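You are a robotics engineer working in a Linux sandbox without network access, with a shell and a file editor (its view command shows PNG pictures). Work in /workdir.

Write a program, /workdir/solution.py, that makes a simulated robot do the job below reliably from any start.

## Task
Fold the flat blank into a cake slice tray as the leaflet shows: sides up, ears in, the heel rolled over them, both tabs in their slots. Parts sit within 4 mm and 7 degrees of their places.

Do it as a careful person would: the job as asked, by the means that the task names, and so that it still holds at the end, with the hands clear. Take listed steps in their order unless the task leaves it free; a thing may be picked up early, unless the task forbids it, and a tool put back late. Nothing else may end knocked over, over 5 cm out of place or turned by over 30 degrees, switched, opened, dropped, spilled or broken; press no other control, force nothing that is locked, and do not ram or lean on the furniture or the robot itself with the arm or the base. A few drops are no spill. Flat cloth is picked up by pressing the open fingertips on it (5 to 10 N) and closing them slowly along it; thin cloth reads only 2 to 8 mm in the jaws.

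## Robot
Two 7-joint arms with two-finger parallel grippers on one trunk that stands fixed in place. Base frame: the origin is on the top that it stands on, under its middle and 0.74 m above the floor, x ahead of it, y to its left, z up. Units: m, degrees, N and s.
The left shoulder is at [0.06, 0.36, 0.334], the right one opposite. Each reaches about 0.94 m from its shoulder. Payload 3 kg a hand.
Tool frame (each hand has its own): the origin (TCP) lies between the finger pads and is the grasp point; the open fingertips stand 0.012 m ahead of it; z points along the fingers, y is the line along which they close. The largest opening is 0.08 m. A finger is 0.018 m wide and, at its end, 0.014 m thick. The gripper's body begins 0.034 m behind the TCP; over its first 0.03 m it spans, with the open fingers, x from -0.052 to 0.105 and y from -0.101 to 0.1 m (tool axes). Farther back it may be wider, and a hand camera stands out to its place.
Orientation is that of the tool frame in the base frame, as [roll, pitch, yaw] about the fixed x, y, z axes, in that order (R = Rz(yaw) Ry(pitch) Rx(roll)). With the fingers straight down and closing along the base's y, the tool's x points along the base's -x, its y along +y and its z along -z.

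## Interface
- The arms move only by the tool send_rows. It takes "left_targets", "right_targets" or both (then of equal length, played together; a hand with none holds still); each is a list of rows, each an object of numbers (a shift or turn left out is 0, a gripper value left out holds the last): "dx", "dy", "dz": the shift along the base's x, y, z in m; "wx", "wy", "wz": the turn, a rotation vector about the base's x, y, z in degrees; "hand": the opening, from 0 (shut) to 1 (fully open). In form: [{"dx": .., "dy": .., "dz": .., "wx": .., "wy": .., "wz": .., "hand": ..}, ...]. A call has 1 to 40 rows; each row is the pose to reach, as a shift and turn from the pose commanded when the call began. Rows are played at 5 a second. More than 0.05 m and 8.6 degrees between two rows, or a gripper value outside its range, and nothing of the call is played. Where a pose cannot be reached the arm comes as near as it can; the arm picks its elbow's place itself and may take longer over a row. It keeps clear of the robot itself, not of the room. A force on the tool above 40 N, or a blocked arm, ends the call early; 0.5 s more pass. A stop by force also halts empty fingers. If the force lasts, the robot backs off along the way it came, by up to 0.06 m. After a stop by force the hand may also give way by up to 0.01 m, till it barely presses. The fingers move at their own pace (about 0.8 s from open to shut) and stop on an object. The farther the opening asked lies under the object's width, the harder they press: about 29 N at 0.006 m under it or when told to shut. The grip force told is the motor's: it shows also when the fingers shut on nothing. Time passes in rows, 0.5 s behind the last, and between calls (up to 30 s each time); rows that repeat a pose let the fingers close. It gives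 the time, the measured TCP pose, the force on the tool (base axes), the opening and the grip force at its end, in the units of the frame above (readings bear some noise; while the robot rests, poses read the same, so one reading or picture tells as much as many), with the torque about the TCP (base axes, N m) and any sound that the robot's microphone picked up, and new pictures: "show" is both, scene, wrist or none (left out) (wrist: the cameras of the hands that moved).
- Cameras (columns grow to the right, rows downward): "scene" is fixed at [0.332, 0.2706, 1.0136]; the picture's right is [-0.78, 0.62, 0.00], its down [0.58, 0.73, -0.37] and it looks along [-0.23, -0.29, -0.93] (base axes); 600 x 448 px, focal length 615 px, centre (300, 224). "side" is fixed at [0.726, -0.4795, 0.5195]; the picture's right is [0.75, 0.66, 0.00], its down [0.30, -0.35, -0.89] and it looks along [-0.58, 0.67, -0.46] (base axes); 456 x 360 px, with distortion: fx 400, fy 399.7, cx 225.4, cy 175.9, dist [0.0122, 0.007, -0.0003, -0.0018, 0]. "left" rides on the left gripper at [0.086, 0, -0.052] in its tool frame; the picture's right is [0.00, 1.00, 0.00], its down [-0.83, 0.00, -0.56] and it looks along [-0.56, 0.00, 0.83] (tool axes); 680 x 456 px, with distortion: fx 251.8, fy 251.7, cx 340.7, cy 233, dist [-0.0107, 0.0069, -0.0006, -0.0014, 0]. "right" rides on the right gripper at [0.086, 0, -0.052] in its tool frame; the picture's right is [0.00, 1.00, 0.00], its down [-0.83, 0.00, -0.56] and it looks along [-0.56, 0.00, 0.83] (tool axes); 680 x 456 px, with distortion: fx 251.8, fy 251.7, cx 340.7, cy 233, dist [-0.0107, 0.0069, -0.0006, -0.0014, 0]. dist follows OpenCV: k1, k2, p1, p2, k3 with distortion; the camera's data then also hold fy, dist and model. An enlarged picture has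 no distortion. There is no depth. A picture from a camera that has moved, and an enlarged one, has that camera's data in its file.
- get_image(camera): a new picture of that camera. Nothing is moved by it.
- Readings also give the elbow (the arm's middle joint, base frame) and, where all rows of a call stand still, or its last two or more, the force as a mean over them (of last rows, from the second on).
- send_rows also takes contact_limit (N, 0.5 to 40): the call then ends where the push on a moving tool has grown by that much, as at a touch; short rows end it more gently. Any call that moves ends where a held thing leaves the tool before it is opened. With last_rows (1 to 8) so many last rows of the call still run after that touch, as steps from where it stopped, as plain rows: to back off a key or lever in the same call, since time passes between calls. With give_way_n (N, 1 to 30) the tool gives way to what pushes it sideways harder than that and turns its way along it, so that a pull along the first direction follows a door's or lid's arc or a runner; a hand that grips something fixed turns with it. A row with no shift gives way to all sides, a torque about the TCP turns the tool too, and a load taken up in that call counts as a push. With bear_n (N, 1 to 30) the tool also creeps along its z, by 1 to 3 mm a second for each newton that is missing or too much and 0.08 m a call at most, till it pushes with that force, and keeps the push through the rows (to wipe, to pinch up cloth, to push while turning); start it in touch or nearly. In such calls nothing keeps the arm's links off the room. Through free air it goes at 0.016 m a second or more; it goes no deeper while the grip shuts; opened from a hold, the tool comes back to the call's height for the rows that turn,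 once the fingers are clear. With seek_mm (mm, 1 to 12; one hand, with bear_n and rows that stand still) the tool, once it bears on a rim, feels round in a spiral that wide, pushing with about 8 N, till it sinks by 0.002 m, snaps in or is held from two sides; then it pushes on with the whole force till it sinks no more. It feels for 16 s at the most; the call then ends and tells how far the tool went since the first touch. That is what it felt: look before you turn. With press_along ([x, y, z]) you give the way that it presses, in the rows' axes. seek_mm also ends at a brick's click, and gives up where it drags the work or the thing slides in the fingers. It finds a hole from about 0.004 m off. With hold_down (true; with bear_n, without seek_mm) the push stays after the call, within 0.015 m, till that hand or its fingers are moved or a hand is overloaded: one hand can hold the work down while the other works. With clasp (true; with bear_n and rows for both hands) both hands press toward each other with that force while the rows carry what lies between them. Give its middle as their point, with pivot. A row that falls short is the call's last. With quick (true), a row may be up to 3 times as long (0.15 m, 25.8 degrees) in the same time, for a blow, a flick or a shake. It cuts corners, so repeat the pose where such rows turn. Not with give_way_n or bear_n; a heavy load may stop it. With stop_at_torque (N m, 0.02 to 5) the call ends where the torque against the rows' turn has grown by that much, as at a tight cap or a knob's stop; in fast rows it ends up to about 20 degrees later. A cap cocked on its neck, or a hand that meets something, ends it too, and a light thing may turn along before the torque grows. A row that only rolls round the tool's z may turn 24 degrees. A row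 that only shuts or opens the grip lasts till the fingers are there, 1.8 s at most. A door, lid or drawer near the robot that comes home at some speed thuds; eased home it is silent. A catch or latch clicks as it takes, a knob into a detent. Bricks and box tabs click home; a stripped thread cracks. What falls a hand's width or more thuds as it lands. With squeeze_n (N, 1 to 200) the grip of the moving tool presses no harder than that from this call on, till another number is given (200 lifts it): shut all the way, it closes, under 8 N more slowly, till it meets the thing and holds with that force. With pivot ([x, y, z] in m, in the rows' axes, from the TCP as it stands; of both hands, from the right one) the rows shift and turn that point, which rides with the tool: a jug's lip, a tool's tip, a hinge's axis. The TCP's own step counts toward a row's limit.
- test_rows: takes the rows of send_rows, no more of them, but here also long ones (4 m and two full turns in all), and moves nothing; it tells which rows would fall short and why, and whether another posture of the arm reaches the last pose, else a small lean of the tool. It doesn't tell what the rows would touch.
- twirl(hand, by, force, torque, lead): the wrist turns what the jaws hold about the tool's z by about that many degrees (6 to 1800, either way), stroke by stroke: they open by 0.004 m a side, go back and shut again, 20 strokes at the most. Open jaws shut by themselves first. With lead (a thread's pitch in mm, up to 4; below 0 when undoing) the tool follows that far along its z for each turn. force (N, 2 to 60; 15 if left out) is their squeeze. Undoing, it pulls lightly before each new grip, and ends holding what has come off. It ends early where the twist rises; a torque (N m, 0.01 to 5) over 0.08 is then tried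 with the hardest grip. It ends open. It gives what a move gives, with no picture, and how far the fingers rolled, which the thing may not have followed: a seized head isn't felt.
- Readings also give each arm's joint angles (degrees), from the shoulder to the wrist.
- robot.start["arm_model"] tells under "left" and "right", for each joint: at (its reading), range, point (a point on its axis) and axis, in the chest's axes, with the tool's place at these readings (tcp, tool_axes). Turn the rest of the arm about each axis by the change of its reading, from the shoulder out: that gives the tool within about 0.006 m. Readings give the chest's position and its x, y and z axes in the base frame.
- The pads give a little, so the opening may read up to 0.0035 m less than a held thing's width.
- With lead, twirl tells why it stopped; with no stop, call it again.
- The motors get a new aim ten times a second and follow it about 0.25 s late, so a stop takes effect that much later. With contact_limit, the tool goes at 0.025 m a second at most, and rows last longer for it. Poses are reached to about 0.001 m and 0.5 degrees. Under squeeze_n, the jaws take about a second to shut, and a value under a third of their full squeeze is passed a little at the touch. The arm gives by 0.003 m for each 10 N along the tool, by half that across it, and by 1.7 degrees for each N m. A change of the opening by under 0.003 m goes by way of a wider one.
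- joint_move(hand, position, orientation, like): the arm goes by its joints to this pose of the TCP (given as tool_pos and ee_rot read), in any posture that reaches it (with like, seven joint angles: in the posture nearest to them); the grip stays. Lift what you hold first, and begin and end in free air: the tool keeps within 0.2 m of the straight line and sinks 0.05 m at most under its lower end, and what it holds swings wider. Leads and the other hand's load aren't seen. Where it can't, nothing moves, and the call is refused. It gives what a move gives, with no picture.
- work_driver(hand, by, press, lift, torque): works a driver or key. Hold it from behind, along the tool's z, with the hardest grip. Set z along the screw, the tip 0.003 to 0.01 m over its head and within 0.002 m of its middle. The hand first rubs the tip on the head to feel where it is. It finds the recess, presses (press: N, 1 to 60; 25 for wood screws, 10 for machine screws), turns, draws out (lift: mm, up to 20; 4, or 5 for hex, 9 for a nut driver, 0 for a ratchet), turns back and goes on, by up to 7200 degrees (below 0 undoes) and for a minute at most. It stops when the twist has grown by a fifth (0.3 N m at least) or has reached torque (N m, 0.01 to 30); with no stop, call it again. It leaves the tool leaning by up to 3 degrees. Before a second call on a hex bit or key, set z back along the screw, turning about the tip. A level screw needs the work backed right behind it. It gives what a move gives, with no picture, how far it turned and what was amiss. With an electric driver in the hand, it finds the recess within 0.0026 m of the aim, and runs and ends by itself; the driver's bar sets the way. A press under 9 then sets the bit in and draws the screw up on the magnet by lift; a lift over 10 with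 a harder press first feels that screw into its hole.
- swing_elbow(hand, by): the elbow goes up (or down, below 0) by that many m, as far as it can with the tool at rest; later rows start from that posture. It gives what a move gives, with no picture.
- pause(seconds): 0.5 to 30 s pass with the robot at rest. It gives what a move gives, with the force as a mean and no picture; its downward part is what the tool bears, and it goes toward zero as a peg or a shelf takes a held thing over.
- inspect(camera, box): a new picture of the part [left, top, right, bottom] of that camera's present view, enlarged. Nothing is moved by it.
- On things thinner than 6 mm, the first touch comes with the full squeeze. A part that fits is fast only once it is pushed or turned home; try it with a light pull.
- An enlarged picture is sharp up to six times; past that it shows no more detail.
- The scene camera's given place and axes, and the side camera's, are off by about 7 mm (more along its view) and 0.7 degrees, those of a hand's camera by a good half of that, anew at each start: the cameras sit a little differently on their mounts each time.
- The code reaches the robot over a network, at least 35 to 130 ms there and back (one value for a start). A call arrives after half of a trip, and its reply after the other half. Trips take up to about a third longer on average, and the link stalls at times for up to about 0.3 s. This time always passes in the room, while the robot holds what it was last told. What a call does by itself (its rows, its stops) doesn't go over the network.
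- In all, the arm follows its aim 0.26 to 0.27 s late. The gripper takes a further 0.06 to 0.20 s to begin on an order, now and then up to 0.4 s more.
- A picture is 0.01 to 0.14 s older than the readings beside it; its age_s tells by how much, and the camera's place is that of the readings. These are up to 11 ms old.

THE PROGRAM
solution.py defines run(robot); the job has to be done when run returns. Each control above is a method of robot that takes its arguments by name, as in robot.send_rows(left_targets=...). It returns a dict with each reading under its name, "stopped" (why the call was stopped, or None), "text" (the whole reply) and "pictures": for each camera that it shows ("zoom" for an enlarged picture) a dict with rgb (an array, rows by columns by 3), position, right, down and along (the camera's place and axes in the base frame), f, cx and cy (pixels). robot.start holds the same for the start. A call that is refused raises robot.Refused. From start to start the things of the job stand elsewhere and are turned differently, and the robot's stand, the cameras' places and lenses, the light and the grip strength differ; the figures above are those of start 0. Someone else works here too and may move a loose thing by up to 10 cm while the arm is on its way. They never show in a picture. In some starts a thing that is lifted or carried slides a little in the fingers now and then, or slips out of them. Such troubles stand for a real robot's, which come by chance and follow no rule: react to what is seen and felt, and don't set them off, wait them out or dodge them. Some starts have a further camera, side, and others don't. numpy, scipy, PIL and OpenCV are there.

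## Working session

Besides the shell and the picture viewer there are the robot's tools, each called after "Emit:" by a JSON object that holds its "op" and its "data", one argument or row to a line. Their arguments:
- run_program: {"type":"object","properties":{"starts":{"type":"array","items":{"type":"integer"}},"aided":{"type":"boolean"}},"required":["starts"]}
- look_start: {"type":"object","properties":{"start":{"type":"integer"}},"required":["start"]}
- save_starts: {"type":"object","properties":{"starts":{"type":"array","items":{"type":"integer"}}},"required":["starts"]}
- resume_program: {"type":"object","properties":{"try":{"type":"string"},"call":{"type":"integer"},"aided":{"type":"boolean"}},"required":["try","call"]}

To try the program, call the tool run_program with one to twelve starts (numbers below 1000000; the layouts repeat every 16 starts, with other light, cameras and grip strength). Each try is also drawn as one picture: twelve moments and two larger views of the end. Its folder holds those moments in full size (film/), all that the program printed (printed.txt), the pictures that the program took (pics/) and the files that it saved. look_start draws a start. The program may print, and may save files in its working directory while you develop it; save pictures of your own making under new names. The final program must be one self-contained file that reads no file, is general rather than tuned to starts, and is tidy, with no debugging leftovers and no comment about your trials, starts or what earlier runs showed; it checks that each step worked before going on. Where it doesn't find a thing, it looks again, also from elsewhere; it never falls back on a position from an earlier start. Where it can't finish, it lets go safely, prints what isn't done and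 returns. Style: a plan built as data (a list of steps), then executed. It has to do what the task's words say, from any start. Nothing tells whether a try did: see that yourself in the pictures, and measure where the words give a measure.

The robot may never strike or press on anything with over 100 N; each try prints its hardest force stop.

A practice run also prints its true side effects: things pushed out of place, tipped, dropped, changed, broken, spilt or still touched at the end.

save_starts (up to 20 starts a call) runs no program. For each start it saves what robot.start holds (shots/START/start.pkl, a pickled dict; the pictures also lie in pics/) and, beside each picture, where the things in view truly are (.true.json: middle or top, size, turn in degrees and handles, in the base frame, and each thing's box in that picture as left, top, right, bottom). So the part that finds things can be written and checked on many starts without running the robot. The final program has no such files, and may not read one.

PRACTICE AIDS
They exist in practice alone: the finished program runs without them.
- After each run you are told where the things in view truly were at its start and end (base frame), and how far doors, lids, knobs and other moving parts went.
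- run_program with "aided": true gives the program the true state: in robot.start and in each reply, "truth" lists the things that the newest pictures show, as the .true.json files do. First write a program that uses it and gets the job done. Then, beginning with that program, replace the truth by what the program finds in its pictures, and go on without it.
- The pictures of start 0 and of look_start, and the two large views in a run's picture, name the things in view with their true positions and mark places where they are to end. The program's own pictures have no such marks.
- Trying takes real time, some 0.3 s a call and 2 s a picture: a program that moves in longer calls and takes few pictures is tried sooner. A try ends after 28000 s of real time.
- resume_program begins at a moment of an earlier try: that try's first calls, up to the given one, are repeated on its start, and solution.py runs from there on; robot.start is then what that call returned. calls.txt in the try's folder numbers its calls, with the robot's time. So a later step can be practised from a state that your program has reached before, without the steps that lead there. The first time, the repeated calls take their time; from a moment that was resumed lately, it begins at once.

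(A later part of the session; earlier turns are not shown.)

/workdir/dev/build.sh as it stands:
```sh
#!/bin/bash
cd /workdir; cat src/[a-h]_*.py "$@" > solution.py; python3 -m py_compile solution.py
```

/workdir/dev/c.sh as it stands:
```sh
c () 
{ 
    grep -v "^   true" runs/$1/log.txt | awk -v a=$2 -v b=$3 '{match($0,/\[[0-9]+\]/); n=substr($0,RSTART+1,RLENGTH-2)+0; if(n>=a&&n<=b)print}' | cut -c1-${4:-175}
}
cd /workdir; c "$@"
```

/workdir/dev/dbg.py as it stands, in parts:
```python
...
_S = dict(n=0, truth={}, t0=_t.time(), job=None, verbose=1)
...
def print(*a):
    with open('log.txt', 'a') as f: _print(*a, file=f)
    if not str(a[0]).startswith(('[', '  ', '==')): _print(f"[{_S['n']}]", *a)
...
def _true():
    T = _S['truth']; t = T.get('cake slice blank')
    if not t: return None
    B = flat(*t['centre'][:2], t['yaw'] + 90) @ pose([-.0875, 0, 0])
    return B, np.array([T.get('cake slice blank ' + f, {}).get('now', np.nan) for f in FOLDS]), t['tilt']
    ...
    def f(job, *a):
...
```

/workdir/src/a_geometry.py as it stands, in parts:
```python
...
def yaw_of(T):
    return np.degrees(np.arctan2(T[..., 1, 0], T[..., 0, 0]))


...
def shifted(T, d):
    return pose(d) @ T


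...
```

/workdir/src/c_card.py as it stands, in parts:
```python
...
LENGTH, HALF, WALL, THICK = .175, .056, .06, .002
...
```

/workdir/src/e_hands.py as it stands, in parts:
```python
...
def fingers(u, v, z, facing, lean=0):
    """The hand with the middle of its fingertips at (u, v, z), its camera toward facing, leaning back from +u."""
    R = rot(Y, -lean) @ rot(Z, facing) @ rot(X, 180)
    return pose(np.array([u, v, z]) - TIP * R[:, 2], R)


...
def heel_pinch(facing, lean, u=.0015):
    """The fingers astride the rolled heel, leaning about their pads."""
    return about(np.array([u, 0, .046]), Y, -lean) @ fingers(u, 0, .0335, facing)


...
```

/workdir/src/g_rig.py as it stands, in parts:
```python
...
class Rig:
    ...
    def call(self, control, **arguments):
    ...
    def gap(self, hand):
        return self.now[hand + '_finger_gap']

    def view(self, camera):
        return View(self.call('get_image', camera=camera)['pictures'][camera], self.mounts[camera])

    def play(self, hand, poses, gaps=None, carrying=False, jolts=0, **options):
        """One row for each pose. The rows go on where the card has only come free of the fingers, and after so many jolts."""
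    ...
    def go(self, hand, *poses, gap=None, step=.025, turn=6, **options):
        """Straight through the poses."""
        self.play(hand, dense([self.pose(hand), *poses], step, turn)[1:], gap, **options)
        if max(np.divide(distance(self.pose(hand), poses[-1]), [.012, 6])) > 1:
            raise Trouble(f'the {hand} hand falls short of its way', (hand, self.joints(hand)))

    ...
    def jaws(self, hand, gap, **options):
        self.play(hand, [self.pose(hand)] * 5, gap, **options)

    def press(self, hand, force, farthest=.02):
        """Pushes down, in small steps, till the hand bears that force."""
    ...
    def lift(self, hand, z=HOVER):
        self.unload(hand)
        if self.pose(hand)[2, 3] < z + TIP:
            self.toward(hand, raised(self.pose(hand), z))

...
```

```bash
cd /workdir; for r in runs/07[0145]_*; do echo "## $r $(awk '/== .* roll the heel/{print l; exit} / fit /{l=$0}' $r/log.txt | sed 's/.*true//')"; awk '/== .* press the tabs/{f=1;n=0} /take the hands off|raise the heel/{f=0} f&&/send/&&(/n12/||/click/||n++==0)' $r/log.txt | head -6 | cut -c1-120; done
```

```text
## runs/070_start14  [ 90 86 106 105 73 72 17]
  [374] send l n1 p 4.5 -0.2 32.5 F 6.5 1.2 -0.6 g 17.6/3
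  [375] send l n12 p -0.7 -0.1 33.7 F 0.7 0.7 -0.4 g 6.9/13
  [381] send l n1 p 2.7 0.3 62.1 F -1.6 -0.1 7.2 g 0.0/22 TEXT ['heard: click, click']
## runs/070_start15  [ 88 89 104 104 60 86 14]
  [200] send r n1 p 5.2 -0.0 33.4 F 10.8 -0.5 -0.2 g 17.6/6
  [201] send r n12 p 1.7 0.5 34.1 F 10.0 1.9 3.3 g 12.1/18
  [202] send r n12 p 0.3 0.4 34.3 F 9.4 2.7 4.3 g 8.6/16
  [203] send r n12 p 0.0 0.1 33.2 F 5.3 2.9 5.2 g 6.6/17 TEXT ['heard: click, click']
## runs/070_start2  [ 88 88 105 104 63 82 18]
  [461] send l n1 p 5.0 -0.8 33.6 F 6.9 0.6 -1.2 g 17.2/3
  [462] send l n12 p 0.4 -0.3 34.4 F 3.8 -0.7 1.3 g 8.2/14
  [463] send l n12 p 0.4 -0.3 33.7 F 4.5 -0.9 3.3 g 7.1/17
  [469] send l n1 p 3.0 -0.6 62.0 F -0.9 0.4 5.1 g 0.0/26 TEXT ['heard: click, click']
## runs/070_start37  [ 88 88 105 105 66 84 13]
  [260] send r n1 p 4.7 -0.2 31.4 F 6.0 1.4 -1.5 g 17.3/3
  [261] send r n12 p 0.2 -0.5 33.8 F 2.4 0.2 0.9 g 7.7/14
  [262] send r n12 p 1.0 0.7 33.6 F -0.1 -0.2 -0.5 g 6.6/15
  [268] send r n1 p 2.5 -0.9 62.2 F 0.2 -1.4 4.7 g 0.0/18 TEXT ['heard: click, click']
## runs/071_start17  [ 88 88 105 105 69 77 16]
  [276] send l n1 p 5.3 -0.5 33.2 F 7.6 0.4 -2.0 g 17.9/4
  [277] send l n12 p -0.2 0.7 35.0 F 5.2 -1.0 1.0 g 6.6/12
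  [282] send l n1 p 2.1 0.6 62.3 F -0.5 -0.6 3.0 g 0.1/22 TEXT ['heard: click, click']
## runs/071_start21  [ 87 88 104 105 66 77 18]
  [293] send r n1 p 5.1 -0.3 32.6 F 5.2 0.1 0.0 g 16.0/3
  [294] send r n12 p 0.3 0.2 35.2 F 3.6 -0.1 1.2 g 8.2/13
  [295] send r n12 p 0.4 0.3 33.3 F -1.5 -0.2 3.4 g 6.3/26
  [301] send r n1 p 3.2 -0.6 62.1 F -0.5 -0.7 6.6 g 0.2/30 TEXT ['heard: click, click']
## runs/071_start24  [ 88 87 105 105 68 81 17]
  [230] send r n1 p 4.3 -0.3 33.4 F 2.7 -0.2 0.2 g 16.1/2
  [231] send r n12 p 0.6 0.1 34.5 F 3.2 -0.2 1.2 g 9.4/18
  [232] send r n12 p -0.2 -0.1 33.8 F -0.2 0.7 3.6 g 6.6/16
  [238] send r n1 p 3.2 0.6 62.2 F -0.1 -0.0 6.1 g 0.0/25 TEXT ['heard: click, click']
## runs/071_start30  [ 88 87 105 105 69 76 17]
  [299] send l n1 p 5.3 0.1 32.1 F 6.7 0.1 -1.4 g 17.2/4
  [300] send l n12 p -0.2 0.3 33.8 F 3.7 0.2 -0.2 g 6.6/14
  [305] send l n1 p 2.2 0.4 62.4 F -2.2 -0.1 1.7 g 0.0/18 TEXT ['heard: click, click']
## runs/074_start103  [ 90 88 105 104 62 85 16]
  [229] send r n1 p 4.5 -0.2 32.8 F 7.1 1.8 -0.5 g 16.9/3
  [230] send r n12 p 0.1 -0.3 33.8 F 1.9 0.2 1.8 g 7.3/14
  [236] send r n1 p 2.0 -0.6 62.2 F -0.3 -1.0 5.2 g 0.0/22 TEXT ['heard: click, click']
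## runs/074_start105  [ 89 87 104 104 58 86 16]
  [225] send r n1 p 4.6 0.1 33.3 F 7.0 0.1 -1.4 g 17.1/3
  [226] send r n12 p 0.4 0.1 34.4 F 4.7 -0.0 2.8 g 8.5/14
  [227] send r n12 p 0.1 -0.7 33.8 F 2.4 1.3 3.4 g 6.6/14
  [233] send r n1 p 2.6 0.2 62.2 F -0.4 0.1 4.3 g 0.0/24 TEXT ['heard: click, click']
## runs/074_start132  [ 88 88 105 105 70 76 20]
  [219] send r n1 p 4.6 -0.4 33.8 F 6.7 0.1 -1.8 g 17.4/4
  [220] send r n12 p 1.1 -0.1 34.8 F 4.5 0.7 2.5 g 9.4/17
  [221] send r n12 p -0.1 0.3 34.1 F 1.6 -0.1 3.8 g 6.7/16
  [227] send r n1 p 2.1 -0.0 62.0 F -0.1 1.4 6.1 g 0.0/28 TEXT ['heard: click, click']
## runs/074_start138  [ 87 88 104 104 64 85 13]
  [233] send r n1 p 4.5 -0.2 32.1 F 8.2 1.2 -1.2 g 17.8/4
  [234] send r n12 p 0.6 -0.1 34.7 F 3.4 -0.3 1.5 g 9.2/13
  [235] send r n12 p 0.1 0.2 33.1 F 3.1 0.5 0.0 g 6.8/14
  [241] send r n1 p 2.6 -0.3 62.2 F 1.7 -1.2 4.5 g 0.0/17 TEXT ['heard: click, click']
## runs/075_start101  [ 88 86 105 104 69 80 14]
  [278] send r n1 p 4.9 0.0 32.1 F 6.5 0.5 -2.0 g 17.0/3
  [279] send r n12 p -0.6 -0.8 34.6 F 1.2 0.4 -0.1 g 6.5/15
  [285] send r n1 p 2.5 0.3 62.2 F -1.6 -0.6 5.0 g 0.0/18 TEXT ['heard: click, click']
## runs/075_start107  [ 88 90 104 105 63 85 14]
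  [233] send r n1 p 4.9 0.7 33.5 F 6.4 0.4 -2.2 g 18.0/3
  [234] send r n12 p 1.1 -0.3 34.5 F 5.8 0.7 1.4 g 9.4/16
  [235] send r n12 p -0.1 0.1 34.0 F 5.9 -0.4 1.0 g 7.0/16
  [240] send r n1 p 2.4 -0.1 62.1 F -1.0 0.3 3.2 g 0.0/16 TEXT ['heard: click, click']
## runs/075_start108  [ 88 88 105 105 66 80 16]
  [245] send r n1 p 5.3 -0.0 32.7 F 8.2 -0.2 -0.9 g 17.4/5
  [246] send r n12 p -1.5 0.3 34.6 F 3.7 0.1 2.9 g 7.4/13
  [251] send r n1 p -1.0 0.6 62.2 F 1.2 -0.3 3.6 g 0.0/25 TEXT ['heard: click, click']
## runs/075_start113  [ 88 87 105 104 65 79 17]
  [265] send l n1 p 5.4 -0.5 33.0 F 6.2 -0.5 -1.4 g 16.2/3
  [266] send l n12 p 2.0 0.1 35.6 F 5.9 -1.0 1.6 g 12.3/17
  [267] send l n12 p -0.8 0.0 33.7 F 2.0 0.9 5.7 g 6.5/24
  [273] send l n1 p 2.7 -0.3 62.2 F -0.4 0.7 5.0 g 0.0/31 TEXT ['heard: click, click']
## runs/075_start114  [ 88 88 105 105 70 51 43]
  [449] send l n1 p 5.1 0.0 33.1 F 7.9 0.8 -2.4 g 16.5/4
  [450] send l n12 p 1.7 0.1 35.0 F 6.3 -1.4 1.4 g 6.2/35
  [525] send l n1 p 4.0 0.4 33.3 F -0.4 -0.0 0.5 g 15.5/0
  [526] send l n12 p 1.3 0.1 34.0 F 0.8 -0.8 0.2 g 0.0/0
## runs/075_start115  [ 88 87 105 104 63 82 17]
  [240] send r n1 p 6.5 -0.3 32.5 F 10.7 -1.5 -0.4 g 17.2/5
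  [241] send r n12 p -0.3 0.5 33.9 F 9.8 -1.5 1.0 g 7.6/11
  [242] send r n12 p -0.3 0.2 32.9 F 6.3 -0.5 1.5 g 6.7/14
  [248] send r n1 p 3.4 0.3 62.3 F -0.5 0.6 5.5 g 0.0/26 TEXT ['heard: click, click']
## runs/075_start125  [ 88 88 105 105 66 86 13]
  [243] send r n1 p 4.7 -0.6 33.2 F 4.7 -0.4 -0.5 g 16.4/2
  [244] send r n12 p 1.5 0.2 34.4 F 4.5 -0.9 2.3 g 10.6/18
  [245] send r n12 p 0.0 0.2 33.7 F 0.8 -1.8 4.3 g 6.6/17
  [250] send r n1 p 2.1 1.1 62.3 F -0.6 -0.7 0.7 g 0.0/27 TEXT ['heard: click, click']
## runs/075_start126  [ 89 87 105 104 63 78 20]
  [301] send l n1 p 4.8 0.2 33.8 F 12.8 -0.4 -2.4 g 17.2/6
  [302] send l n12 p -1.2 0.7 34.0 F 5.3 -0.1 0.4 g 6.1/16
  [308] send l n1 p 3.1 -0.3 62.0 F 0.0 0.1 3.8 g 0.0/25 TEXT ['heard: click, click']
## runs/075_start127  [ 89 87 105 104 64 84 15]
  [257] send l n1 p 5.1 0.4 33.1 F 10.3 -1.2 -1.5 g 17.6/5
  [258] send l n12 p -0.8 -0.2 34.7 F 4.0 -0.7 1.5 g 6.6/13
## runs/075_start128  [ 86 89 105 106 76 74 14]
  [232] send r n1 p 4.4 -0.6 32.8 F 6.5 0.4 -2.1 g 16.8/3
  [233] send r n12 p -1.3 -0.0 33.7 F 1.2 -0.0 -0.2 g 6.7/11
  [238] send r n1 p 2.7 -1.3 62.2 F -0.2 -1.6 4.3 g 0.0/24 TEXT ['heard: click, click']
## runs/075_start130  [ 87 89 104 105 64 87 13]
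  [459] send r n1 p 2.4 1.0 33.6 F 1.5 -0.9 0.1 g 16.7/2
  [460] send r n12 p 1.6 0.5 33.8 F -2.2 -0.4 2.0 g 10.6/16
  [461] send r n12 p 0.7 -0.5 33.7 F -1.8 -0.2 1.7 g 6.4/16
  [466] send r n1 p 2.5 -0.7 62.2 F -0.1 -0.6 2.4 g 0.0/19 TEXT ['heard: click, click']
## runs/075_start134  [ 88 88 105 105 66 82 17]
  [242] send l n1 p 4.3 0.5 32.0 F 8.2 -0.5 -0.9 g 16.9/3
  [243] send l n12 p 0.2 0.3 33.6 F 3.2 -0.8 1.6 g 7.7/15
  [244] send l n12 p 0.5 -1.2 33.3 F -0.4 0.3 0.3 g 6.4/15
  [251] send l n1 p 3.2 0.3 62.0 F 0.5 0.7 5.4 g 0.0/20 TEXT ['heard: click, click']
```

```bash
cd /workdir; cat dev/xp.sh dev/res.sh; cat dev/x2.py; ls runs/075_start127 runs/075_start127/film; sed -n 250,280p runs/075_start127/calls.txt | cut -c1-150; cat dev/m.py
```

```text
#!/bin/bash
# xp.sh RUN STATECALL X.py: experiment(job) from a saved state, with the readings of the resumed call
cd /workdir; f=$(ls runs/$1*/state_$(printf %03d $2).txt | head -1)
printf "\n_CODE = '%s'\ndef run(robot):\n    job, at = _resume(robot, _CODE); job.rig.now.update({k: v for k, v in robot.start.items() if k != 'pictures'}); _S['ang'] = 1; _S['n'] = ${4:-$2}; experiment(job)\n" "$(cat $f)" > /tmp/res.py
dev/build.sh dev/dbg.py $3 /tmp/res.py; echo $f
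#!/bin/bash
# res.sh RUN CALL [extra.py]: build a solution that resumes at that step
cd /workdir; f=$(ls runs/$1*/state_$(printf %03d $2).txt runs/$1*/*/state_$(printf %03d $2).txt 2>/dev/null | head -1)
printf "\n_CODE = '%s'\n_run = run\ndef run(robot): _run(robot, *_resume(robot, _CODE))\n" "$(cat $f)" > /tmp/res.py
dev/build.sh dev/dbg.py /tmp/res.py $3; echo $f
def experiment(job):
    rig = job.rig; hand = 'left'
    where(job, 'stop', 'right'); where(job, 'stop', 'left')
    rig.lift('right'); where(job, 'heel lifted', 'left')
    rig.unload(hand); rig.jaws(hand, OPEN, squeeze_n=200); where(job, 'open', 'left')
    rig.lift(hand, .0195); where(job, 'up', 'left')
    for _ in range(5):
        rig.nudge(hand, job.card.frame[:3, 0] * .012); where(job, 'back', 'left')
    rig.lift(hand); where(job, 'lifted', 'left')
runs/075_start127:
calls.txt
film
film.png
log.txt
pics
printed.txt
solution.py
state_000.txt
state_003.txt
state_023.txt
state_086.txt
state_132.txt
state_177.txt
state_187.txt
state_254.txt
state_256.txt
state_284.txt
state_320.txt
state_358.txt
state_389.txt
state_420.txt

runs/075_start127/film:
00_0s.png
01_39s.png
02_86s.png
03_142s.png
04_201s.png
05_270s.png
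06_371s.png
07_449s.png
08_594s.png
09_790s.png
10_854s.png
11_933s.png
250 549.2 s send_rows
251 550.0 s send_rows
252 550.9 s send_rows
253 551.0 s get_image
254 551.2 s get_image
255 554.2 s send_rows
256 559.7 s send_rows
257 560.5 s send_rows
258 563.6 s send_rows
259 566.5 s send_rows
260 567.5 s send_rows
261 568.9 s send_rows
262 569.7 s send_rows
263 570.6 s send_rows
264 571.5 s send_rows
265 572.3 s send_rows
266 573.1 s send_rows
267 574.0 s send_rows
268 574.8 s send_rows
269 575.7 s send_rows
270 576.5 s send_rows
271 577.3 s send_rows
272 578.2 s send_rows
273 579.0 s send_rows
274 581.1 s send_rows
275 582.9 s send_rows
276 583.7 s send_rows
277 585.2 s send_rows
278 586.0 s send_rows
279 588.3 s send_rows
280 589.2 s send_rows
#!/usr/bin/env python3
"""montage: m.py run-substring cols width idx...  (pictures of a run)"""
import sys,glob,cv2,numpy as np,os
runs=sorted(glob.glob('/workdir/runs/*'),key=os.path.getmtime)
run=runs[-1] if sys.argv[1]=='last' else [r for r in runs if os.path.basename(r).startswith(sys.argv[1])][-1]
cols=int(sys.argv[2]);W=int(sys.argv[3])
fs=sorted(glob.glob(run+'/pics/*.png'));fs=[f for f in fs if not os.path.basename(f).startswith('000')]
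sel=sys.argv[4:]
if sel and sel[0]=='film': fs=sorted(glob.glob(run+'/film/*.png'));sel=sel[1:]
if sel and sel[0]=='own': fs=sorted(glob.glob(run+'/*.png')+glob.glob(run+'/*/own*.png'));fs=[f for f in fs if 'film' not in f];sel=sel[1:]
if sel and not sel[0][0].isdigit() and sel[0][0] not in '-:': fs=[f for f in fs if sel[0] in os.path.basename(f)];sel=sel[1:]
if sel:
    o=[]
    for s in sel:
        o+=eval(f'fs[{s}]') if ':' in s else [fs[int(s)]]
    fs=o
print(run,[os.path.basename(f) for f in fs])
H=int(W*0.72);ims=[]
for f in fs:
    im=cv2.imread(f);k=min(W/im.shape[1],H/im.shape[0]);im=cv2.resize(im,None,fx=k,fy=k,interpolation=cv2.INTER_AREA if k<1 else cv2.INTER_CUBIC)
    o=np.zeros((H,W,3),np.uint8);o[:im.shape[0],:im.shape[1]]=im[:H,:W];cv2.putText(o,os.path.basename(f)[:-4],(3,14),0,0.5,(0,255,255),1);ims.append(o)
while len(ims)%cols: ims.append(np.zeros((H,W,3),np.uint8))
cv2.imwrite('/workdir/view/a.png',np.vstack([np.hstack(ims[i:i+cols]) for i in range(0,len(ims),cols)]))
```

```bash
cd /workdir; cat > dev/x3.py <<'EOF'
def see(job, tag):
    h = job.setup.heel; job.rig.view(h); B, f, tilt = _true(); E = np.linalg.inv(job.card.frame) @ B
    a = np.radians(np.cumsum(f[4:])); e = np.array([.0605, .0045, .059]); u, z = -(e * np.cos(a)).sum(), (e * np.sin(a)).sum()
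    print(f'see {tag}:', f.round(1), f'tab u {u*1000:.1f} z {z*1000:.1f}', 'heel', (E[:2, 3] * 1000).round(1), f'yaw {yaw_of(E):.0f} tilt {tilt} clicks {job.rig.clicks}')
def experiment(job):
    rig, heel, facing = job.rig, job.setup.heel, job.setup.facing; _S['ang'] = 0
    see(job, 'rolled')
    rocking = [job.card.frame @ heel_pinch(facing, lean) for lean in (-3, -3, -3, -1.5, 0, 1.5, 3, 4, 2, 0, -1.5, -3)]
    rig.go(heel, job.card.frame @ heel_pinch(facing, -3, .004), step=.01); see(job, 'astride')
    for squeeze in (16, 16, 16, 22, 30):
        rig.play(heel, rocking, 0, jolts=1, squeeze_n=squeeze); see(job, 'rocked')
        if rig.gap(heel) < .0075: break
    rig.jaws(heel, .03, squeeze_n=200); see(job, 'opened')
    rig.lift(heel, .075); see(job, 'lifted')
    top = job.card.frame @ fingers(.0025, 0, WALL + .004, facing)
    rig.go(heel, shifted(top, .008 * Z), gap=0); rig.go(heel, top); see(job, 'top')
    for force in (9, 16):
        rig.press(heel, force, .008); see(job, 'pressed')
    rig.lift(heel, .075); see(job, 'lifted'); rig.jaws(heel, .04); rig.call('pause', seconds=2); see(job, 'lifted')
EOF
dev/xp.sh 075_start127 256 dev/x3.py 256
```

```text
runs/075_start127/state_256.txt
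```

Emit:
{"op": "resume_program", "data": {
  "try": "075_start127",
  "call": 256,
  "aided": true
}}

```text
start 127: the program ran to its end; ended at 584 s after 25 calls; force stops 0; side effects: slice right side is still touched; slice left side is still touched; picture: runs/076_start127/film.png
truly, at the start (base frame, m): cake slice blank middle [0.191, 0.053, 0.001], turned -26.0 degrees; letter k block middle [0.23, 0.48, 0.012], turned 98.0 degrees
truly, at the end (base frame, m): cake slice blank middle [0.257, -0.203, 0.001], turned -159.0 degrees; cake slice blank wall top middle [0.226, -0.124, 0.061], turned to 87.3 degrees (shut 90.0, open 0.0); cake slice blank inner wall middle [0.227, -0.126, 0.033], turned to 92.0 degrees (shut 90.0, open 0.0); cake slice blank heel wall middle [0.225, -0.122, 0.031], turned to 90.3 degrees (shut 90.0, open 0.0); cake slice blank left ear middle [0.258, -0.112, 0.031], turned to 107.0 degrees (shut 107.0, open 0.0); cake slice blank right ear middle [0.194, -0.136, 0.031], turned to 106.9 degrees (shut 107.0, open 0.0); cake slice blank right side middle [0.229, -0.216, 0.031], turned to 87.1 degrees (shut 90.0, open 0.0); cake slice blank left side middle [0.285, -0.194, 0.031], turned to 88.1 degrees (shut 90.0, open 0.0); leaflet middle [-0.172, 0.027, 0.133], turned 87.0 degrees
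truly, parts that move: cake slice blank heel wall turns from 90 (shut) to 0 (open) degrees: -0 at the start, -0.1 to 91 on the way, 90.3 at the end; cake slice blank left side turns from 90 (shut) to 0 (open) degrees: -0 at the start, -0 to 117.6 on the way, 88.1 at the end; cake slice blank right side turns from 90 (shut) to 0 (open) degrees: -0 at the start, -0 to 118.6 on the way, 87.1 at the end; cake slice blank wall top turns from 90 (shut) to 0 (open) degrees: -0 at the start, -0 to 102.3 on the way, 87.3 at the end; cake slice blank left ear turns from 107 (shut) to 0 (open) degrees: -0 at the start, -0 to 107.6 on the way, 107 at the end; cake slice blank right ear turns from 107 (shut) to 0 (open) degrees: -0 at the start, -0 to 107.1 on the way, 106.9 at the end; cake slice blank inner wall turns from 90 (shut) to 0 (open) degrees: -0 at the start, -0 to 106.5 on the way, 92 at the end
[257] see rolled: [ 88.8  87.1 107.  106.9  90.2 102.3  60.4] tab u 22.0 z 3.1 heel [1.  0.5] yaw -1 tilt 0 clicks 0
[259] see astride: [ 88.8  87.1 107.  106.8  90.1 101.3  61.7] tab u 21.7 z 3.2 heel [-0.3 -0.1] yaw -1 tilt 0 clicks 0
[261] see rocked: [ 88.1  87.1 107.  107.   90.6  74.  106.4] tab u 3.9 z 2.7 heel [-3.5  0.1] yaw -1 tilt 1 clicks 0
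[263] see opened: [ 88.1  87.1 107.  106.9  90.4  82.9  96.4] tab u 5.2 z 2.0 heel [-1.3  0.3] yaw -1 tilt 0 clicks 0
[265] see lifted: [ 88.1  87.1 107.  106.9  90.4  83.2  96.1] tab u 5.2 z 2.0 heel [-0.3 -0.1] yaw -1 tilt 0 clicks 0
[268] see top: [ 88.1  87.1 107.  106.9  90.4  83.4  95.9] tab u 5.2 z 2.0 heel [-0.3 -0.1] yaw -1 tilt 0 clicks 0
[273] see pressed: [ 88.1  87.1 107.4 107.1  91.   87.3  92. ] tab u 5.2 z 1.6 heel [-0.3 -0.1] yaw -1 tilt 0 clicks 2
[275] see pressed: [ 88.1  87.1 107.6 107.1  91.   87.3  92. ] tab u 5.2 z 1.6 heel [-0.3 -0.1] yaw -1 tilt 0 clicks 2
[278] see lifted: [ 88.1  87.1 107.  106.9  90.3  87.3  92. ] tab u 5.2 z 1.7 heel [-0.3 -0.1] yaw -1 tilt 0 clicks 2
[281] see lifted: [ 88.1  87.1 107.  106.9  90.3  87.3  92. ] tab u 5.2 z 1.7 heel [-0.3 -0.1] yaw -1 tilt 0 clicks 2
```

```bash
cd /workdir; grep " fit " runs/070_start15/log.txt | tail -1 | sed 's/.*true//'; python3 - <<'EOF'
s=open('/workdir/dev/x3.py').read()
i=s.index("    rig.jaws(heel, .03")
open('/workdir/dev/x4.py','w').write(s[:i]+'''    for k in range(1, 9):
        rig.play(heel, [shifted(rocking[0], -.001 * k * Z)] * 2, 0, jolts=1, squeeze_n=12); see(job, f'down {k}')
        if rig.clicks >= 2: break
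    rig.jaws(heel, .03, squeeze_n=200); see(job, 'opened')
    rig.lift(heel, .075); see(job, 'lifted')
''')
EOF
dev/xp.sh 075_start127 256 dev/x4.py 256
```

```text
 [ 88 88 107 107 90 87 92]
runs/075_start127/state_256.txt
```

Emit:
{"op": "resume_program", "data": {
  "try": "075_start127",
  "call": 256,
  "aided": true
}}

```text
start 127: the program ran to its end; ended at 576 s after 17 calls; force stops 0; side effects: slice right side is still touched; slice left side is still touched; picture: runs/077_start127/film.png
truly, at the start (base frame, m): cake slice blank middle [0.191, 0.053, 0.001], turned -26.0 degrees; letter k block middle [0.23, 0.48, 0.012], turned 98.0 degrees
truly, at the end (base frame, m): cake slice blank middle [0.257, -0.203, 0.001], turned -159.0 degrees; cake slice blank wall top middle [0.226, -0.124, 0.061], turned to 87.0 degrees (shut 90.0, open 0.0); cake slice blank inner wall middle [0.227, -0.126, 0.033], turned to 92.3 degrees (shut 90.0, open 0.0); cake slice blank heel wall middle [0.225, -0.122, 0.031], turned to 90.3 degrees (shut 90.0, open 0.0); cake slice blank left ear middle [0.258, -0.111, 0.031], turned to 107.0 degrees (shut 107.0, open 0.0); cake slice blank right side middle [0.229, -0.216, 0.031], turned to 87.2 degrees (shut 90.0, open 0.0); cake slice blank left side middle [0.285, -0.194, 0.031], turned to 88.2 degrees (shut 90.0, open 0.0); leaflet middle [-0.172, 0.027, 0.133], turned 87.0 degrees
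truly, parts that move: cake slice blank inner wall turns from 90 (shut) to 0 (open) degrees: 60.3 at the start, 60.3 to 106.2 on the way, 92.3 at the end; cake slice blank heel wall turns from 90 (shut) to 0 (open) degrees: 90.2 at the start, 90.1 to 90.9 on the way, 90.3 at the end; cake slice blank wall top turns from 90 (shut) to 0 (open) degrees: 102.3 at the start, 74.2 to 102.3 on the way, 87 at the end; cake slice blank left ear turns from 107 (shut) to 0 (open) degrees: 107 at the start, 106.9 to 107.4 on the way, 107 at the end; cake slice blank right side turns from 90 (shut) to 0 (open) degrees: 87 at the start, 87 to 87.3 on the way, 87.2 at the end; cake slice blank left side turns from 90 (shut) to 0 (open) degrees: 88.8 at the start, 88.1 to 88.8 on the way, 88.2 at the end
[257] see rolled: [ 88.8  87.1 107.    nan  90.2 102.3  60.4] tab u 22.0 z 3.1 heel [1.  0.5] yaw -1 tilt 0 clicks 0
[259] see astride: [ 88.8  87.1 107.    nan  90.1 101.3  61.7] tab u 21.7 z 3.2 heel [-0.3 -0.1] yaw -1 tilt 0 clicks 0
[261] see rocked: [ 88.2  87.3 107.    nan  90.5  74.2 106.2] tab u 3.9 z 2.7 heel [-2.6 -0.2] yaw -1 tilt 1 clicks 0
[263] see down 1: [ 88.2  87.3 107.    nan  90.5  75.  105.4] tab u 4.0 z 2.6 heel [-2.6 -0.2] yaw -1 tilt 0 clicks 0
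[265] see down 2: [ 88.2  87.3 107.3   nan  90.9  76.2 104.2] tab u 4.0 z 2.5 heel [-1.6 -0.6] yaw -1 tilt 0 clicks 0
[267] see down 3: [ 88.2  87.2 107.4   nan  90.9  85.   95.5] tab u 4.0 z 1.8 heel [-1.6 -0.6] yaw -1 tilt 0 clicks 0
[269] see down 4: [ 88.2  87.2 107.4   nan  90.9  87.1  93.4] tab u 4.0 z 1.7 heel [-1.6 -0.6] yaw -1 tilt 0 clicks 2
[271] see opened: [ 88.2  87.2 106.9   nan  90.3  87.   92.3] tab u 5.2 z 1.7 heel [-0.3 -0.1] yaw -1 tilt 0 clicks 2
[273] see lifted: [ 88.2  87.2 107.    nan  90.3  87.   92.3] tab u 5.2 z 1.7 heel [-0.3 -0.1] yaw -1 tilt 0 clicks 2
```

```bash
cd /workdir; cat $(ls -d runs/* | tail -1)/log.txt | cut -c1-150
```

```text
see rolled: [ 88.8  87.1 107.    nan  90.2 102.3  60.4] tab u 22.0 z 3.1 heel [1.  0.5] yaw -1 tilt 0 clicks 0
  [258] send l n1 p 5.4 0.1 33.1 F 9.4 1.0 -1.8 g 17.7/5
see astride: [ 88.8  87.1 107.    nan  90.1 101.3  61.7] tab u 21.7 z 3.2 heel [-0.3 -0.1] yaw -1 tilt 0 clicks 0
  [260] send l n12 p -0.2 0.1 34.6 F 6.3 -0.7 -0.4 g 6.2/15
see rocked: [ 88.2  87.3 107.    nan  90.5  74.2 106.2] tab u 3.9 z 2.7 heel [-2.6 -0.2] yaw -1 tilt 1 clicks 0
  [262] send l n2 p -0.1 -0.3 33.0 F 2.2 -0.9 3.6 g 6.8/12
see down 1: [ 88.2  87.3 107.    nan  90.5  75.  105.4] tab u 4.0 z 2.6 heel [-2.6 -0.2] yaw -1 tilt 0 clicks 0
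  [264] send l n2 p 0.6 0.2 32.8 F 0.7 -0.5 6.8 g 6.7/12
see down 2: [ 88.2  87.3 107.3   nan  90.9  76.2 104.2] tab u 4.0 z 2.5 heel [-1.6 -0.6] yaw -1 tilt 0 clicks 0
  [266] send l n2 p 1.2 0.2 32.0 F -2.4 1.7 12.4 g 6.8/13
see down 3: [ 88.2  87.2 107.4   nan  90.9  85.   95.5] tab u 4.0 z 1.8 heel [-1.6 -0.6] yaw -1 tilt 0 clicks 0
  [268] send l n2 p 1.3 0.1 31.6 F -1.9 1.9 16.5 g 6.7/12 TEXT ['heard: click, click']
see down 4: [ 88.2  87.2 107.4   nan  90.9  87.1  93.4] tab u 4.0 z 1.7 heel [-1.6 -0.6] yaw -1 tilt 0 clicks 2
  [270] send l n5 p 1.2 0.1 31.6 F 0.8 0.1 -0.3 g 29.5/0
see opened: [ 88.2  87.2 106.9   nan  90.3  87.   92.3] tab u 5.2 z 1.7 heel [-0.3 -0.1] yaw -1 tilt 0 clicks 2
  [272] send l n2 p 1.2 -1.3 68.2 F -0.4 0.3 -0.3 g 29.5/0
see lifted: [ 88.2  87.2 107.    nan  90.3  87.   92.3] tab u 5.2 z 1.7 heel [-0.3 -0.1] yaw -1 tilt 0 clicks 2
```

```bash
cd /workdir; dev/c.sh 075_start127 283 352 200| awk '!/ fit /||!s[$1]++' | grep -v "join\|setup\|leaflet" | sed 's/fit.*folds/folds/'; grep -v "^  \[" runs/075_start114/log.txt | awk '!/ fit /||!s[$1]++' | sed -n '/press the tabs into their slots: the left/,$p' | grep -v "setup\|leaflet" | sed 's/fit.*folds/folds/; s/agree.*err//' | head -50; dev/c.sh 075_start128 200 212
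```

```text
[284] folds [59 57 88 87 90 90 90] agree 1.09 113 stray 0.00 doubt 0.4 0.3 0.1 | err -0.5 1.4 0.4 true [58 59 88 87 48 60 25]
== [284] raise the heel wall t 1258
[296] folds [59 57 86 87 47 49 34] agree 1.15 111 stray 0.00 doubt 0.3 0.3 0.1 | err -0.5 1.8 0.3 true [58 59 88 87 48 60 25]
  [297] send r n4 p 199.4 -1.5 19.3 F -0.3 0.1 0.1 g 80.1/0
  [298] send r n5 p 165.9 1.0 18.9 F -1.1 -0.0 0.6 g 80.1/0
  [299] send r n5 p 166.1 0.5 19.1 F -0.4 -0.4 1.4 g 17.0/8
  [300] send r n5 p 166.2 0.4 19.1 F 0.1 -0.6 0.7 g 44.1/0
  [301] send r n1 p 165.8 0.1 22.6 F -0.4 -0.5 -0.2 g 44.1/1
  [302] send r n1 p 166.1 0.3 19.8 F -0.3 0.6 0.4 g 44.1/0
  [303] send r n1 p 166.1 0.5 17.2 F -0.1 0.7 -0.2 g 44.1/0
  [304] send r n1 p 166.2 0.4 15.1 F 0.5 0.2 -0.2 g 44.1/0
  [305] send r n1 p 165.9 0.5 11.1 F 0.7 -0.1 0.5 g 44.1/0
  [306] send r n1 p 164.8 1.0 9.4 F -0.7 -2.1 7.3 g 44.3/1
  [307] send r n1 p 164.9 0.9 9.2 F -2.3 0.1 13.7 g 44.3/1
[309] folds [66 64 86 87 47 48 33] agree 0.39 57 stray 0.04 doubt 0.9 0.5 0.4 | err 0.5 1.0 -0.5 true [66 65 88 87 21 59 24]
  [310] send l n11 p -144.0 11.1 7.4 F -0.1 0.3 0.8 g 0.0/22
  [311] send l n40 p -49.2 1.1 77.2 F -1.1 0.5 0.8 g 16.7/0
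  [312] send l n23 p -11.0 0.1 57.4 F -0.5 -0.2 1.8 g 70.6/0
  [313] send r n1 p 170.4 -1.9 19.2 F 0.6 -0.0 0.1 g 44.1/0
  [314] send r n5 p 170.7 -1.5 19.3 F 0.1 0.3 0.0 g 29.4/8
  [315] send l n4 p -10.5 -1.1 140.2 F 0.8 -0.1 -0.7 g 70.3/0
  [316] send r n5 p 170.4 -1.5 19.2 F 0.8 -0.2 0.5 g 79.4/0
  [317] send r n2 p 205.7 -1.3 19.6 F 0.3 0.5 0.3 g 79.4/0
  [318] send r n3 p 205.6 -3.5 89.7 F -0.2 0.7 -0.3 g 79.4/0
[320] folds [59 57 84 86 64 78 20] agree 1.26 107 stray 0.03 doubt 0.4 0.3 0.1 | err -0.4 1.3 0.3 true [58 59 87 87 28 60 25]
== [320] raise the heel wall t 1381
[326] folds [58 58 83 87 27 60 24] agree 1.28 121 stray 0.00 doubt 0.3 0.3 0.1 | err -0.2 0.8 0.2 true [58 59 87 87 28 60 25]
  [327] send r n4 p 199.9 -0.5 18.2 F -0.8 -0.0 -0.2 g 79.4/0
  [328] send r n5 p 164.5 0.3 20.1 F -0.5 -1.0 0.2 g 79.4/0
  [329] send r n5 p 164.3 0.1 20.4 F 0.0 0.1 0.0 g 18.1/9
  [330] send r n5 p 164.3 0.1 20.3 F 0.1 0.2 0.5 g 43.8/0
  [331] send r n1 p 164.6 -0.0 24.1 F -0.5 1.1 -0.9 g 43.7/0
  [332] send r n1 p 164.2 0.0 20.7 F 0.3 0.6 -0.2 g 43.7/0
  [333] send r n1 p 164.5 1.0 17.2 F -1.0 -0.1 -0.5 g 43.7/0
  [334] send r n1 p 164.7 0.9 15.0 F -0.4 0.6 -0.5 g 43.7/0
  [335] send r n1 p 164.3 0.5 11.5 F -0.0 -0.3 1.0 g 43.7/0
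  [336] send r n1 p 164.0 0.6 9.5 F -1.1 0.2 1.5 g 43.8/0
  [337] send r n1 p 164.2 0.5 9.1 F 0.9 0.7 15.0 g 43.9/1
[339] folds [65 64 83 87 20 49 34] agree 0.84 90 stray 0.00 doubt 0.3 0.3 0.2 | err -0.7 0.8 0.1 true [65 65 85 84 18 59 24]
  [340] send l n11 p -143.9 11.6 6.4 F -0.8 -0.2 -0.4 g 0.0/22
  [341] send l n40 p -48.9 -0.2 77.9 F 0.2 0.0 -0.1 g 14.4/0
  [342] send l n23 p -10.6 -0.1 57.4 F -1.0 0.1 0.8 g 70.5/1
  [343] send r n1 p 172.0 -1.8 18.4 F 0.2 0.5 -0.7 g 43.8/0
  [344] send r n5 p 171.6 -1.7 18.6 F 2.2 0.5 0.2 g 24.3/7
  [345] send r n5 p 171.7 -1.5 18.3 F 1.2 -1.0 -1.1 g 27.5/0
  [346] send r n1 p 171.9 -1.5 16.5 F 0.2 -0.4 0.6 g 27.4/1
  [347] send r n1 p 171.4 -1.2 13.8 F -0.3 -0.4 5.6 g 27.4/1
  [348] send r n1 p 171.1 -0.9 13.5 F 0.3 -0.5 21.1 g 27.5/1
[350] folds [ 88 79 106 106 56 76 19] agree 0.41 42 stray 0.03 doubt 1.0 1.2 0.2 | err 0.6 1.9 -0.4 true [81 80 85 84 23 69 29]
  [351] send l n4 p -17.3 -0.6 140.1 F 1.4 0.3 0.5 g 70.4/0
  [352] send r n1 p 166.8 -1.1 16.3 F -0.0 -0.1 0.3 g 27.5/0
press the tabs into their slots: the left hand stopped in row 4 (left hand): the force on the tool passed its limit at 41 N (the readings are from after the stop); the commanded pose is now the measured one
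   true [59.  60.1 87.3 88.3 40.2 47.6 60.9]
   true [59.  60.1 87.3 88.3 40.2 47.6 60.9]
[477] folds [59 60 88 90 90 90 90]  -1.4 -0.1 0.5 true [59 60 87 88 40 48 61]
== [477] raise the heel wall t 1721
[489] scout [0.5, 0.6]
[497] folds [58 60 90 89 41 58 51]  -1.1 -0.1 0.5 true [59 60 87 88 40 48 61]
[511] folds [66 66 91 89 40 57 50]  -0.2 0.8 0.9 true [66 66 87 88 22 47 60]
[522] folds [ 87 87 106 106 59 76 19]  -4.6 0.8 0.5 true [87 88 86 86 13 48 62]
== [522] roll the heel over the ears t 1822
== [524] press the tabs into their slots t 1830
press the tabs into their slots: the inner wall does not lie against the heel wall (gap 0.0000 m)
   true [59.  60.2 87.2 88.2 19.7 47.4 60.7]
   true [59.  60.2 87.2 88.2 19.7 47.4 60.7]
[533] folds [ 58 60 90 90 89 104 57]  -1.6 -0.7 0.2 true [59 60 87 88 20 47 61]
== [533] raise the heel wall t 1844
[546] scout [0.5, 0.6]
[546] leg right way 0/1 steps 3/3 to [ 0.225 -0.254] -60 q [37, 11, -56, 153, -155, -23, 20]
[553] folds [58 60 90 90 13 63 51]  -1.7 1.4 0.4 true [59 60 87 88 20 47 61]
[563] folds [89 91 90 90 3 57 51]  -0.9 -0.0 -0.1 true [91 91 86 87 3 47 60]
[573] folds [66 66 90 90 14 58 50]  -1.3 0.7 1.1 true [66 65 86 87 16 47 60]
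raise the heel wall: the sides are not between the fingers (gap 0.032 m)
[584] folds [59 60 88 88 62 81 20]  -1.3 -0.5 -0.2 true [60 60 86 87 17 47 61]
== [584] raise the heel wall t 1946
[590] folds [59 60 89 89 15 61 48]  -1.4 -0.3 -0.0 true [60 60 86 87 17 47 61]
[603] folds [65 66 90 89 15 56 53]  -0.9 1.1 0.4 true [66 66 85 86 16 47 60]
[616] folds [ 87 88 106 106 63 75 19]  -3.4 1.2 0.5 true [87 87 84 84 13 47 61]
raise the heel wall: the heel wall has not come up
[623] folds [58 60 86 86 37 57 15]  -0.8 0.0 0.3 true [59 60 84 84 16 47 61]
== [623] raise the heel wall t 2021
[629] folds [57 60 87 87 14 60 49]  -1.4 -0.0 0.5 true [59 60 84 84 16 47 61]
[642] folds [67 66 88 87 16 55 54]  -1.2 0.6 1.2 true [66 66 82 83 16 47 60]
[653] folds [ 87 88 106 106 63 75 19]  -3.0 0.3 -0.0 true [87 88 81 82 11 48 61]
raise the heel wall: the heel wall has not come up
[660] folds [58 60 85 84 36 70 51]  -1.2 -0.6 -0.4 true [59 60 81 82 15 47 61]
== [660] raise the heel wall t 2095
[666] folds [58 61 85 84 14 60 49]  -1.5 -0.8 -0.3 true [59 60 81 82 15 47 61]
[679] folds [67 65 87 84 16 58 51]  -2.0 -0.0 0.2 true [66 66 80 82 15 47 60]
[691] folds [ 86 88 106 106 63 74 18]  -3.3 -0.1 0.3 true [87 87 79 80 10 48 61]
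raise the heel wall: the heel wall has not come up
[699] folds [58 60 82 81 33 71 52]  -0.7 -1.0 0.0 true [59 60 79 80 15 47 61]
== [699] raise the heel wall t 2175
[713] scout [0.5, 0.6]
[721] folds [58 61 83 82 14 62 47]  -1.3 -0.8 0.2 true [59 60 79 80 15 47 61]
[734] folds [66 66 84 82 15 59 51]  -2.4 0.5 0.4 true [66 66 78 79 15 47 60]
raise the heel wall: the sides are not between the fingers (gap 0.029 m)
not done: raise the heel wall; roll the heel over the ears; press the tabs into their slots; take the hands off; see that the tray holds; put the arms away
  [200] send l n1 p 163.8 -0.8 9.0 F 1.5 0.1 18.0 g 44.5/0
[202] fit 0.2265 0.1223 70.1 moved [-5.444 -1.159] 0.7 folds [66 66 90 92 0 0 0] agree 0.81 85 stray 0.00 doubt 0.2 0.3 0.1 | err 1.3 1.1 0.1 true [65 65 88 86 0 0 0]
  [203] send r n4 p -143.6 12.4 74.1 F -0.1 0.4 0.7 g 0.0/23
  [204] send r n3 p -142.3 10.4 7.5 F 0.5 0.5 -0.7 g 0.0/23
  [205] send r n3 p -143.5 12.9 2.8 F -0.5 -0.4 -0.8 g 0.0/23
  [206] send r n1 p -143.5 12.5 1.1 F -0.6 1.0 -0.5 g 0.0/23
  [207] send r n1 p -143.5 12.5 1.2 F 0.1 0.5 0.2 g 0.0/23
  [208] send r n1 p -142.7 12.2 0.2 F -0.2 0.0 0.2 g 0.0/0 STOP stopped in row 1 (right hand): the force on the tool passed its limit at 40 N (the readings are from after the 
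  [209] send r n1 p -143.5 12.6 0.3 F 0.2 0.2 0.1 g 0.0/0
  [210] send r n6 bear p -139.1 13.8 0.0 F -4.0 -0.8 0.5 g 0.0/0
  [211] send r n22 bear p -132.7 13.5 28.9 F -3.9 0.3 0.5 g 0.0/0
  [212] send r n22 bear p -110.6 13.3 53.1 F -1.9 0.4 0.7 g 0.0/0
```

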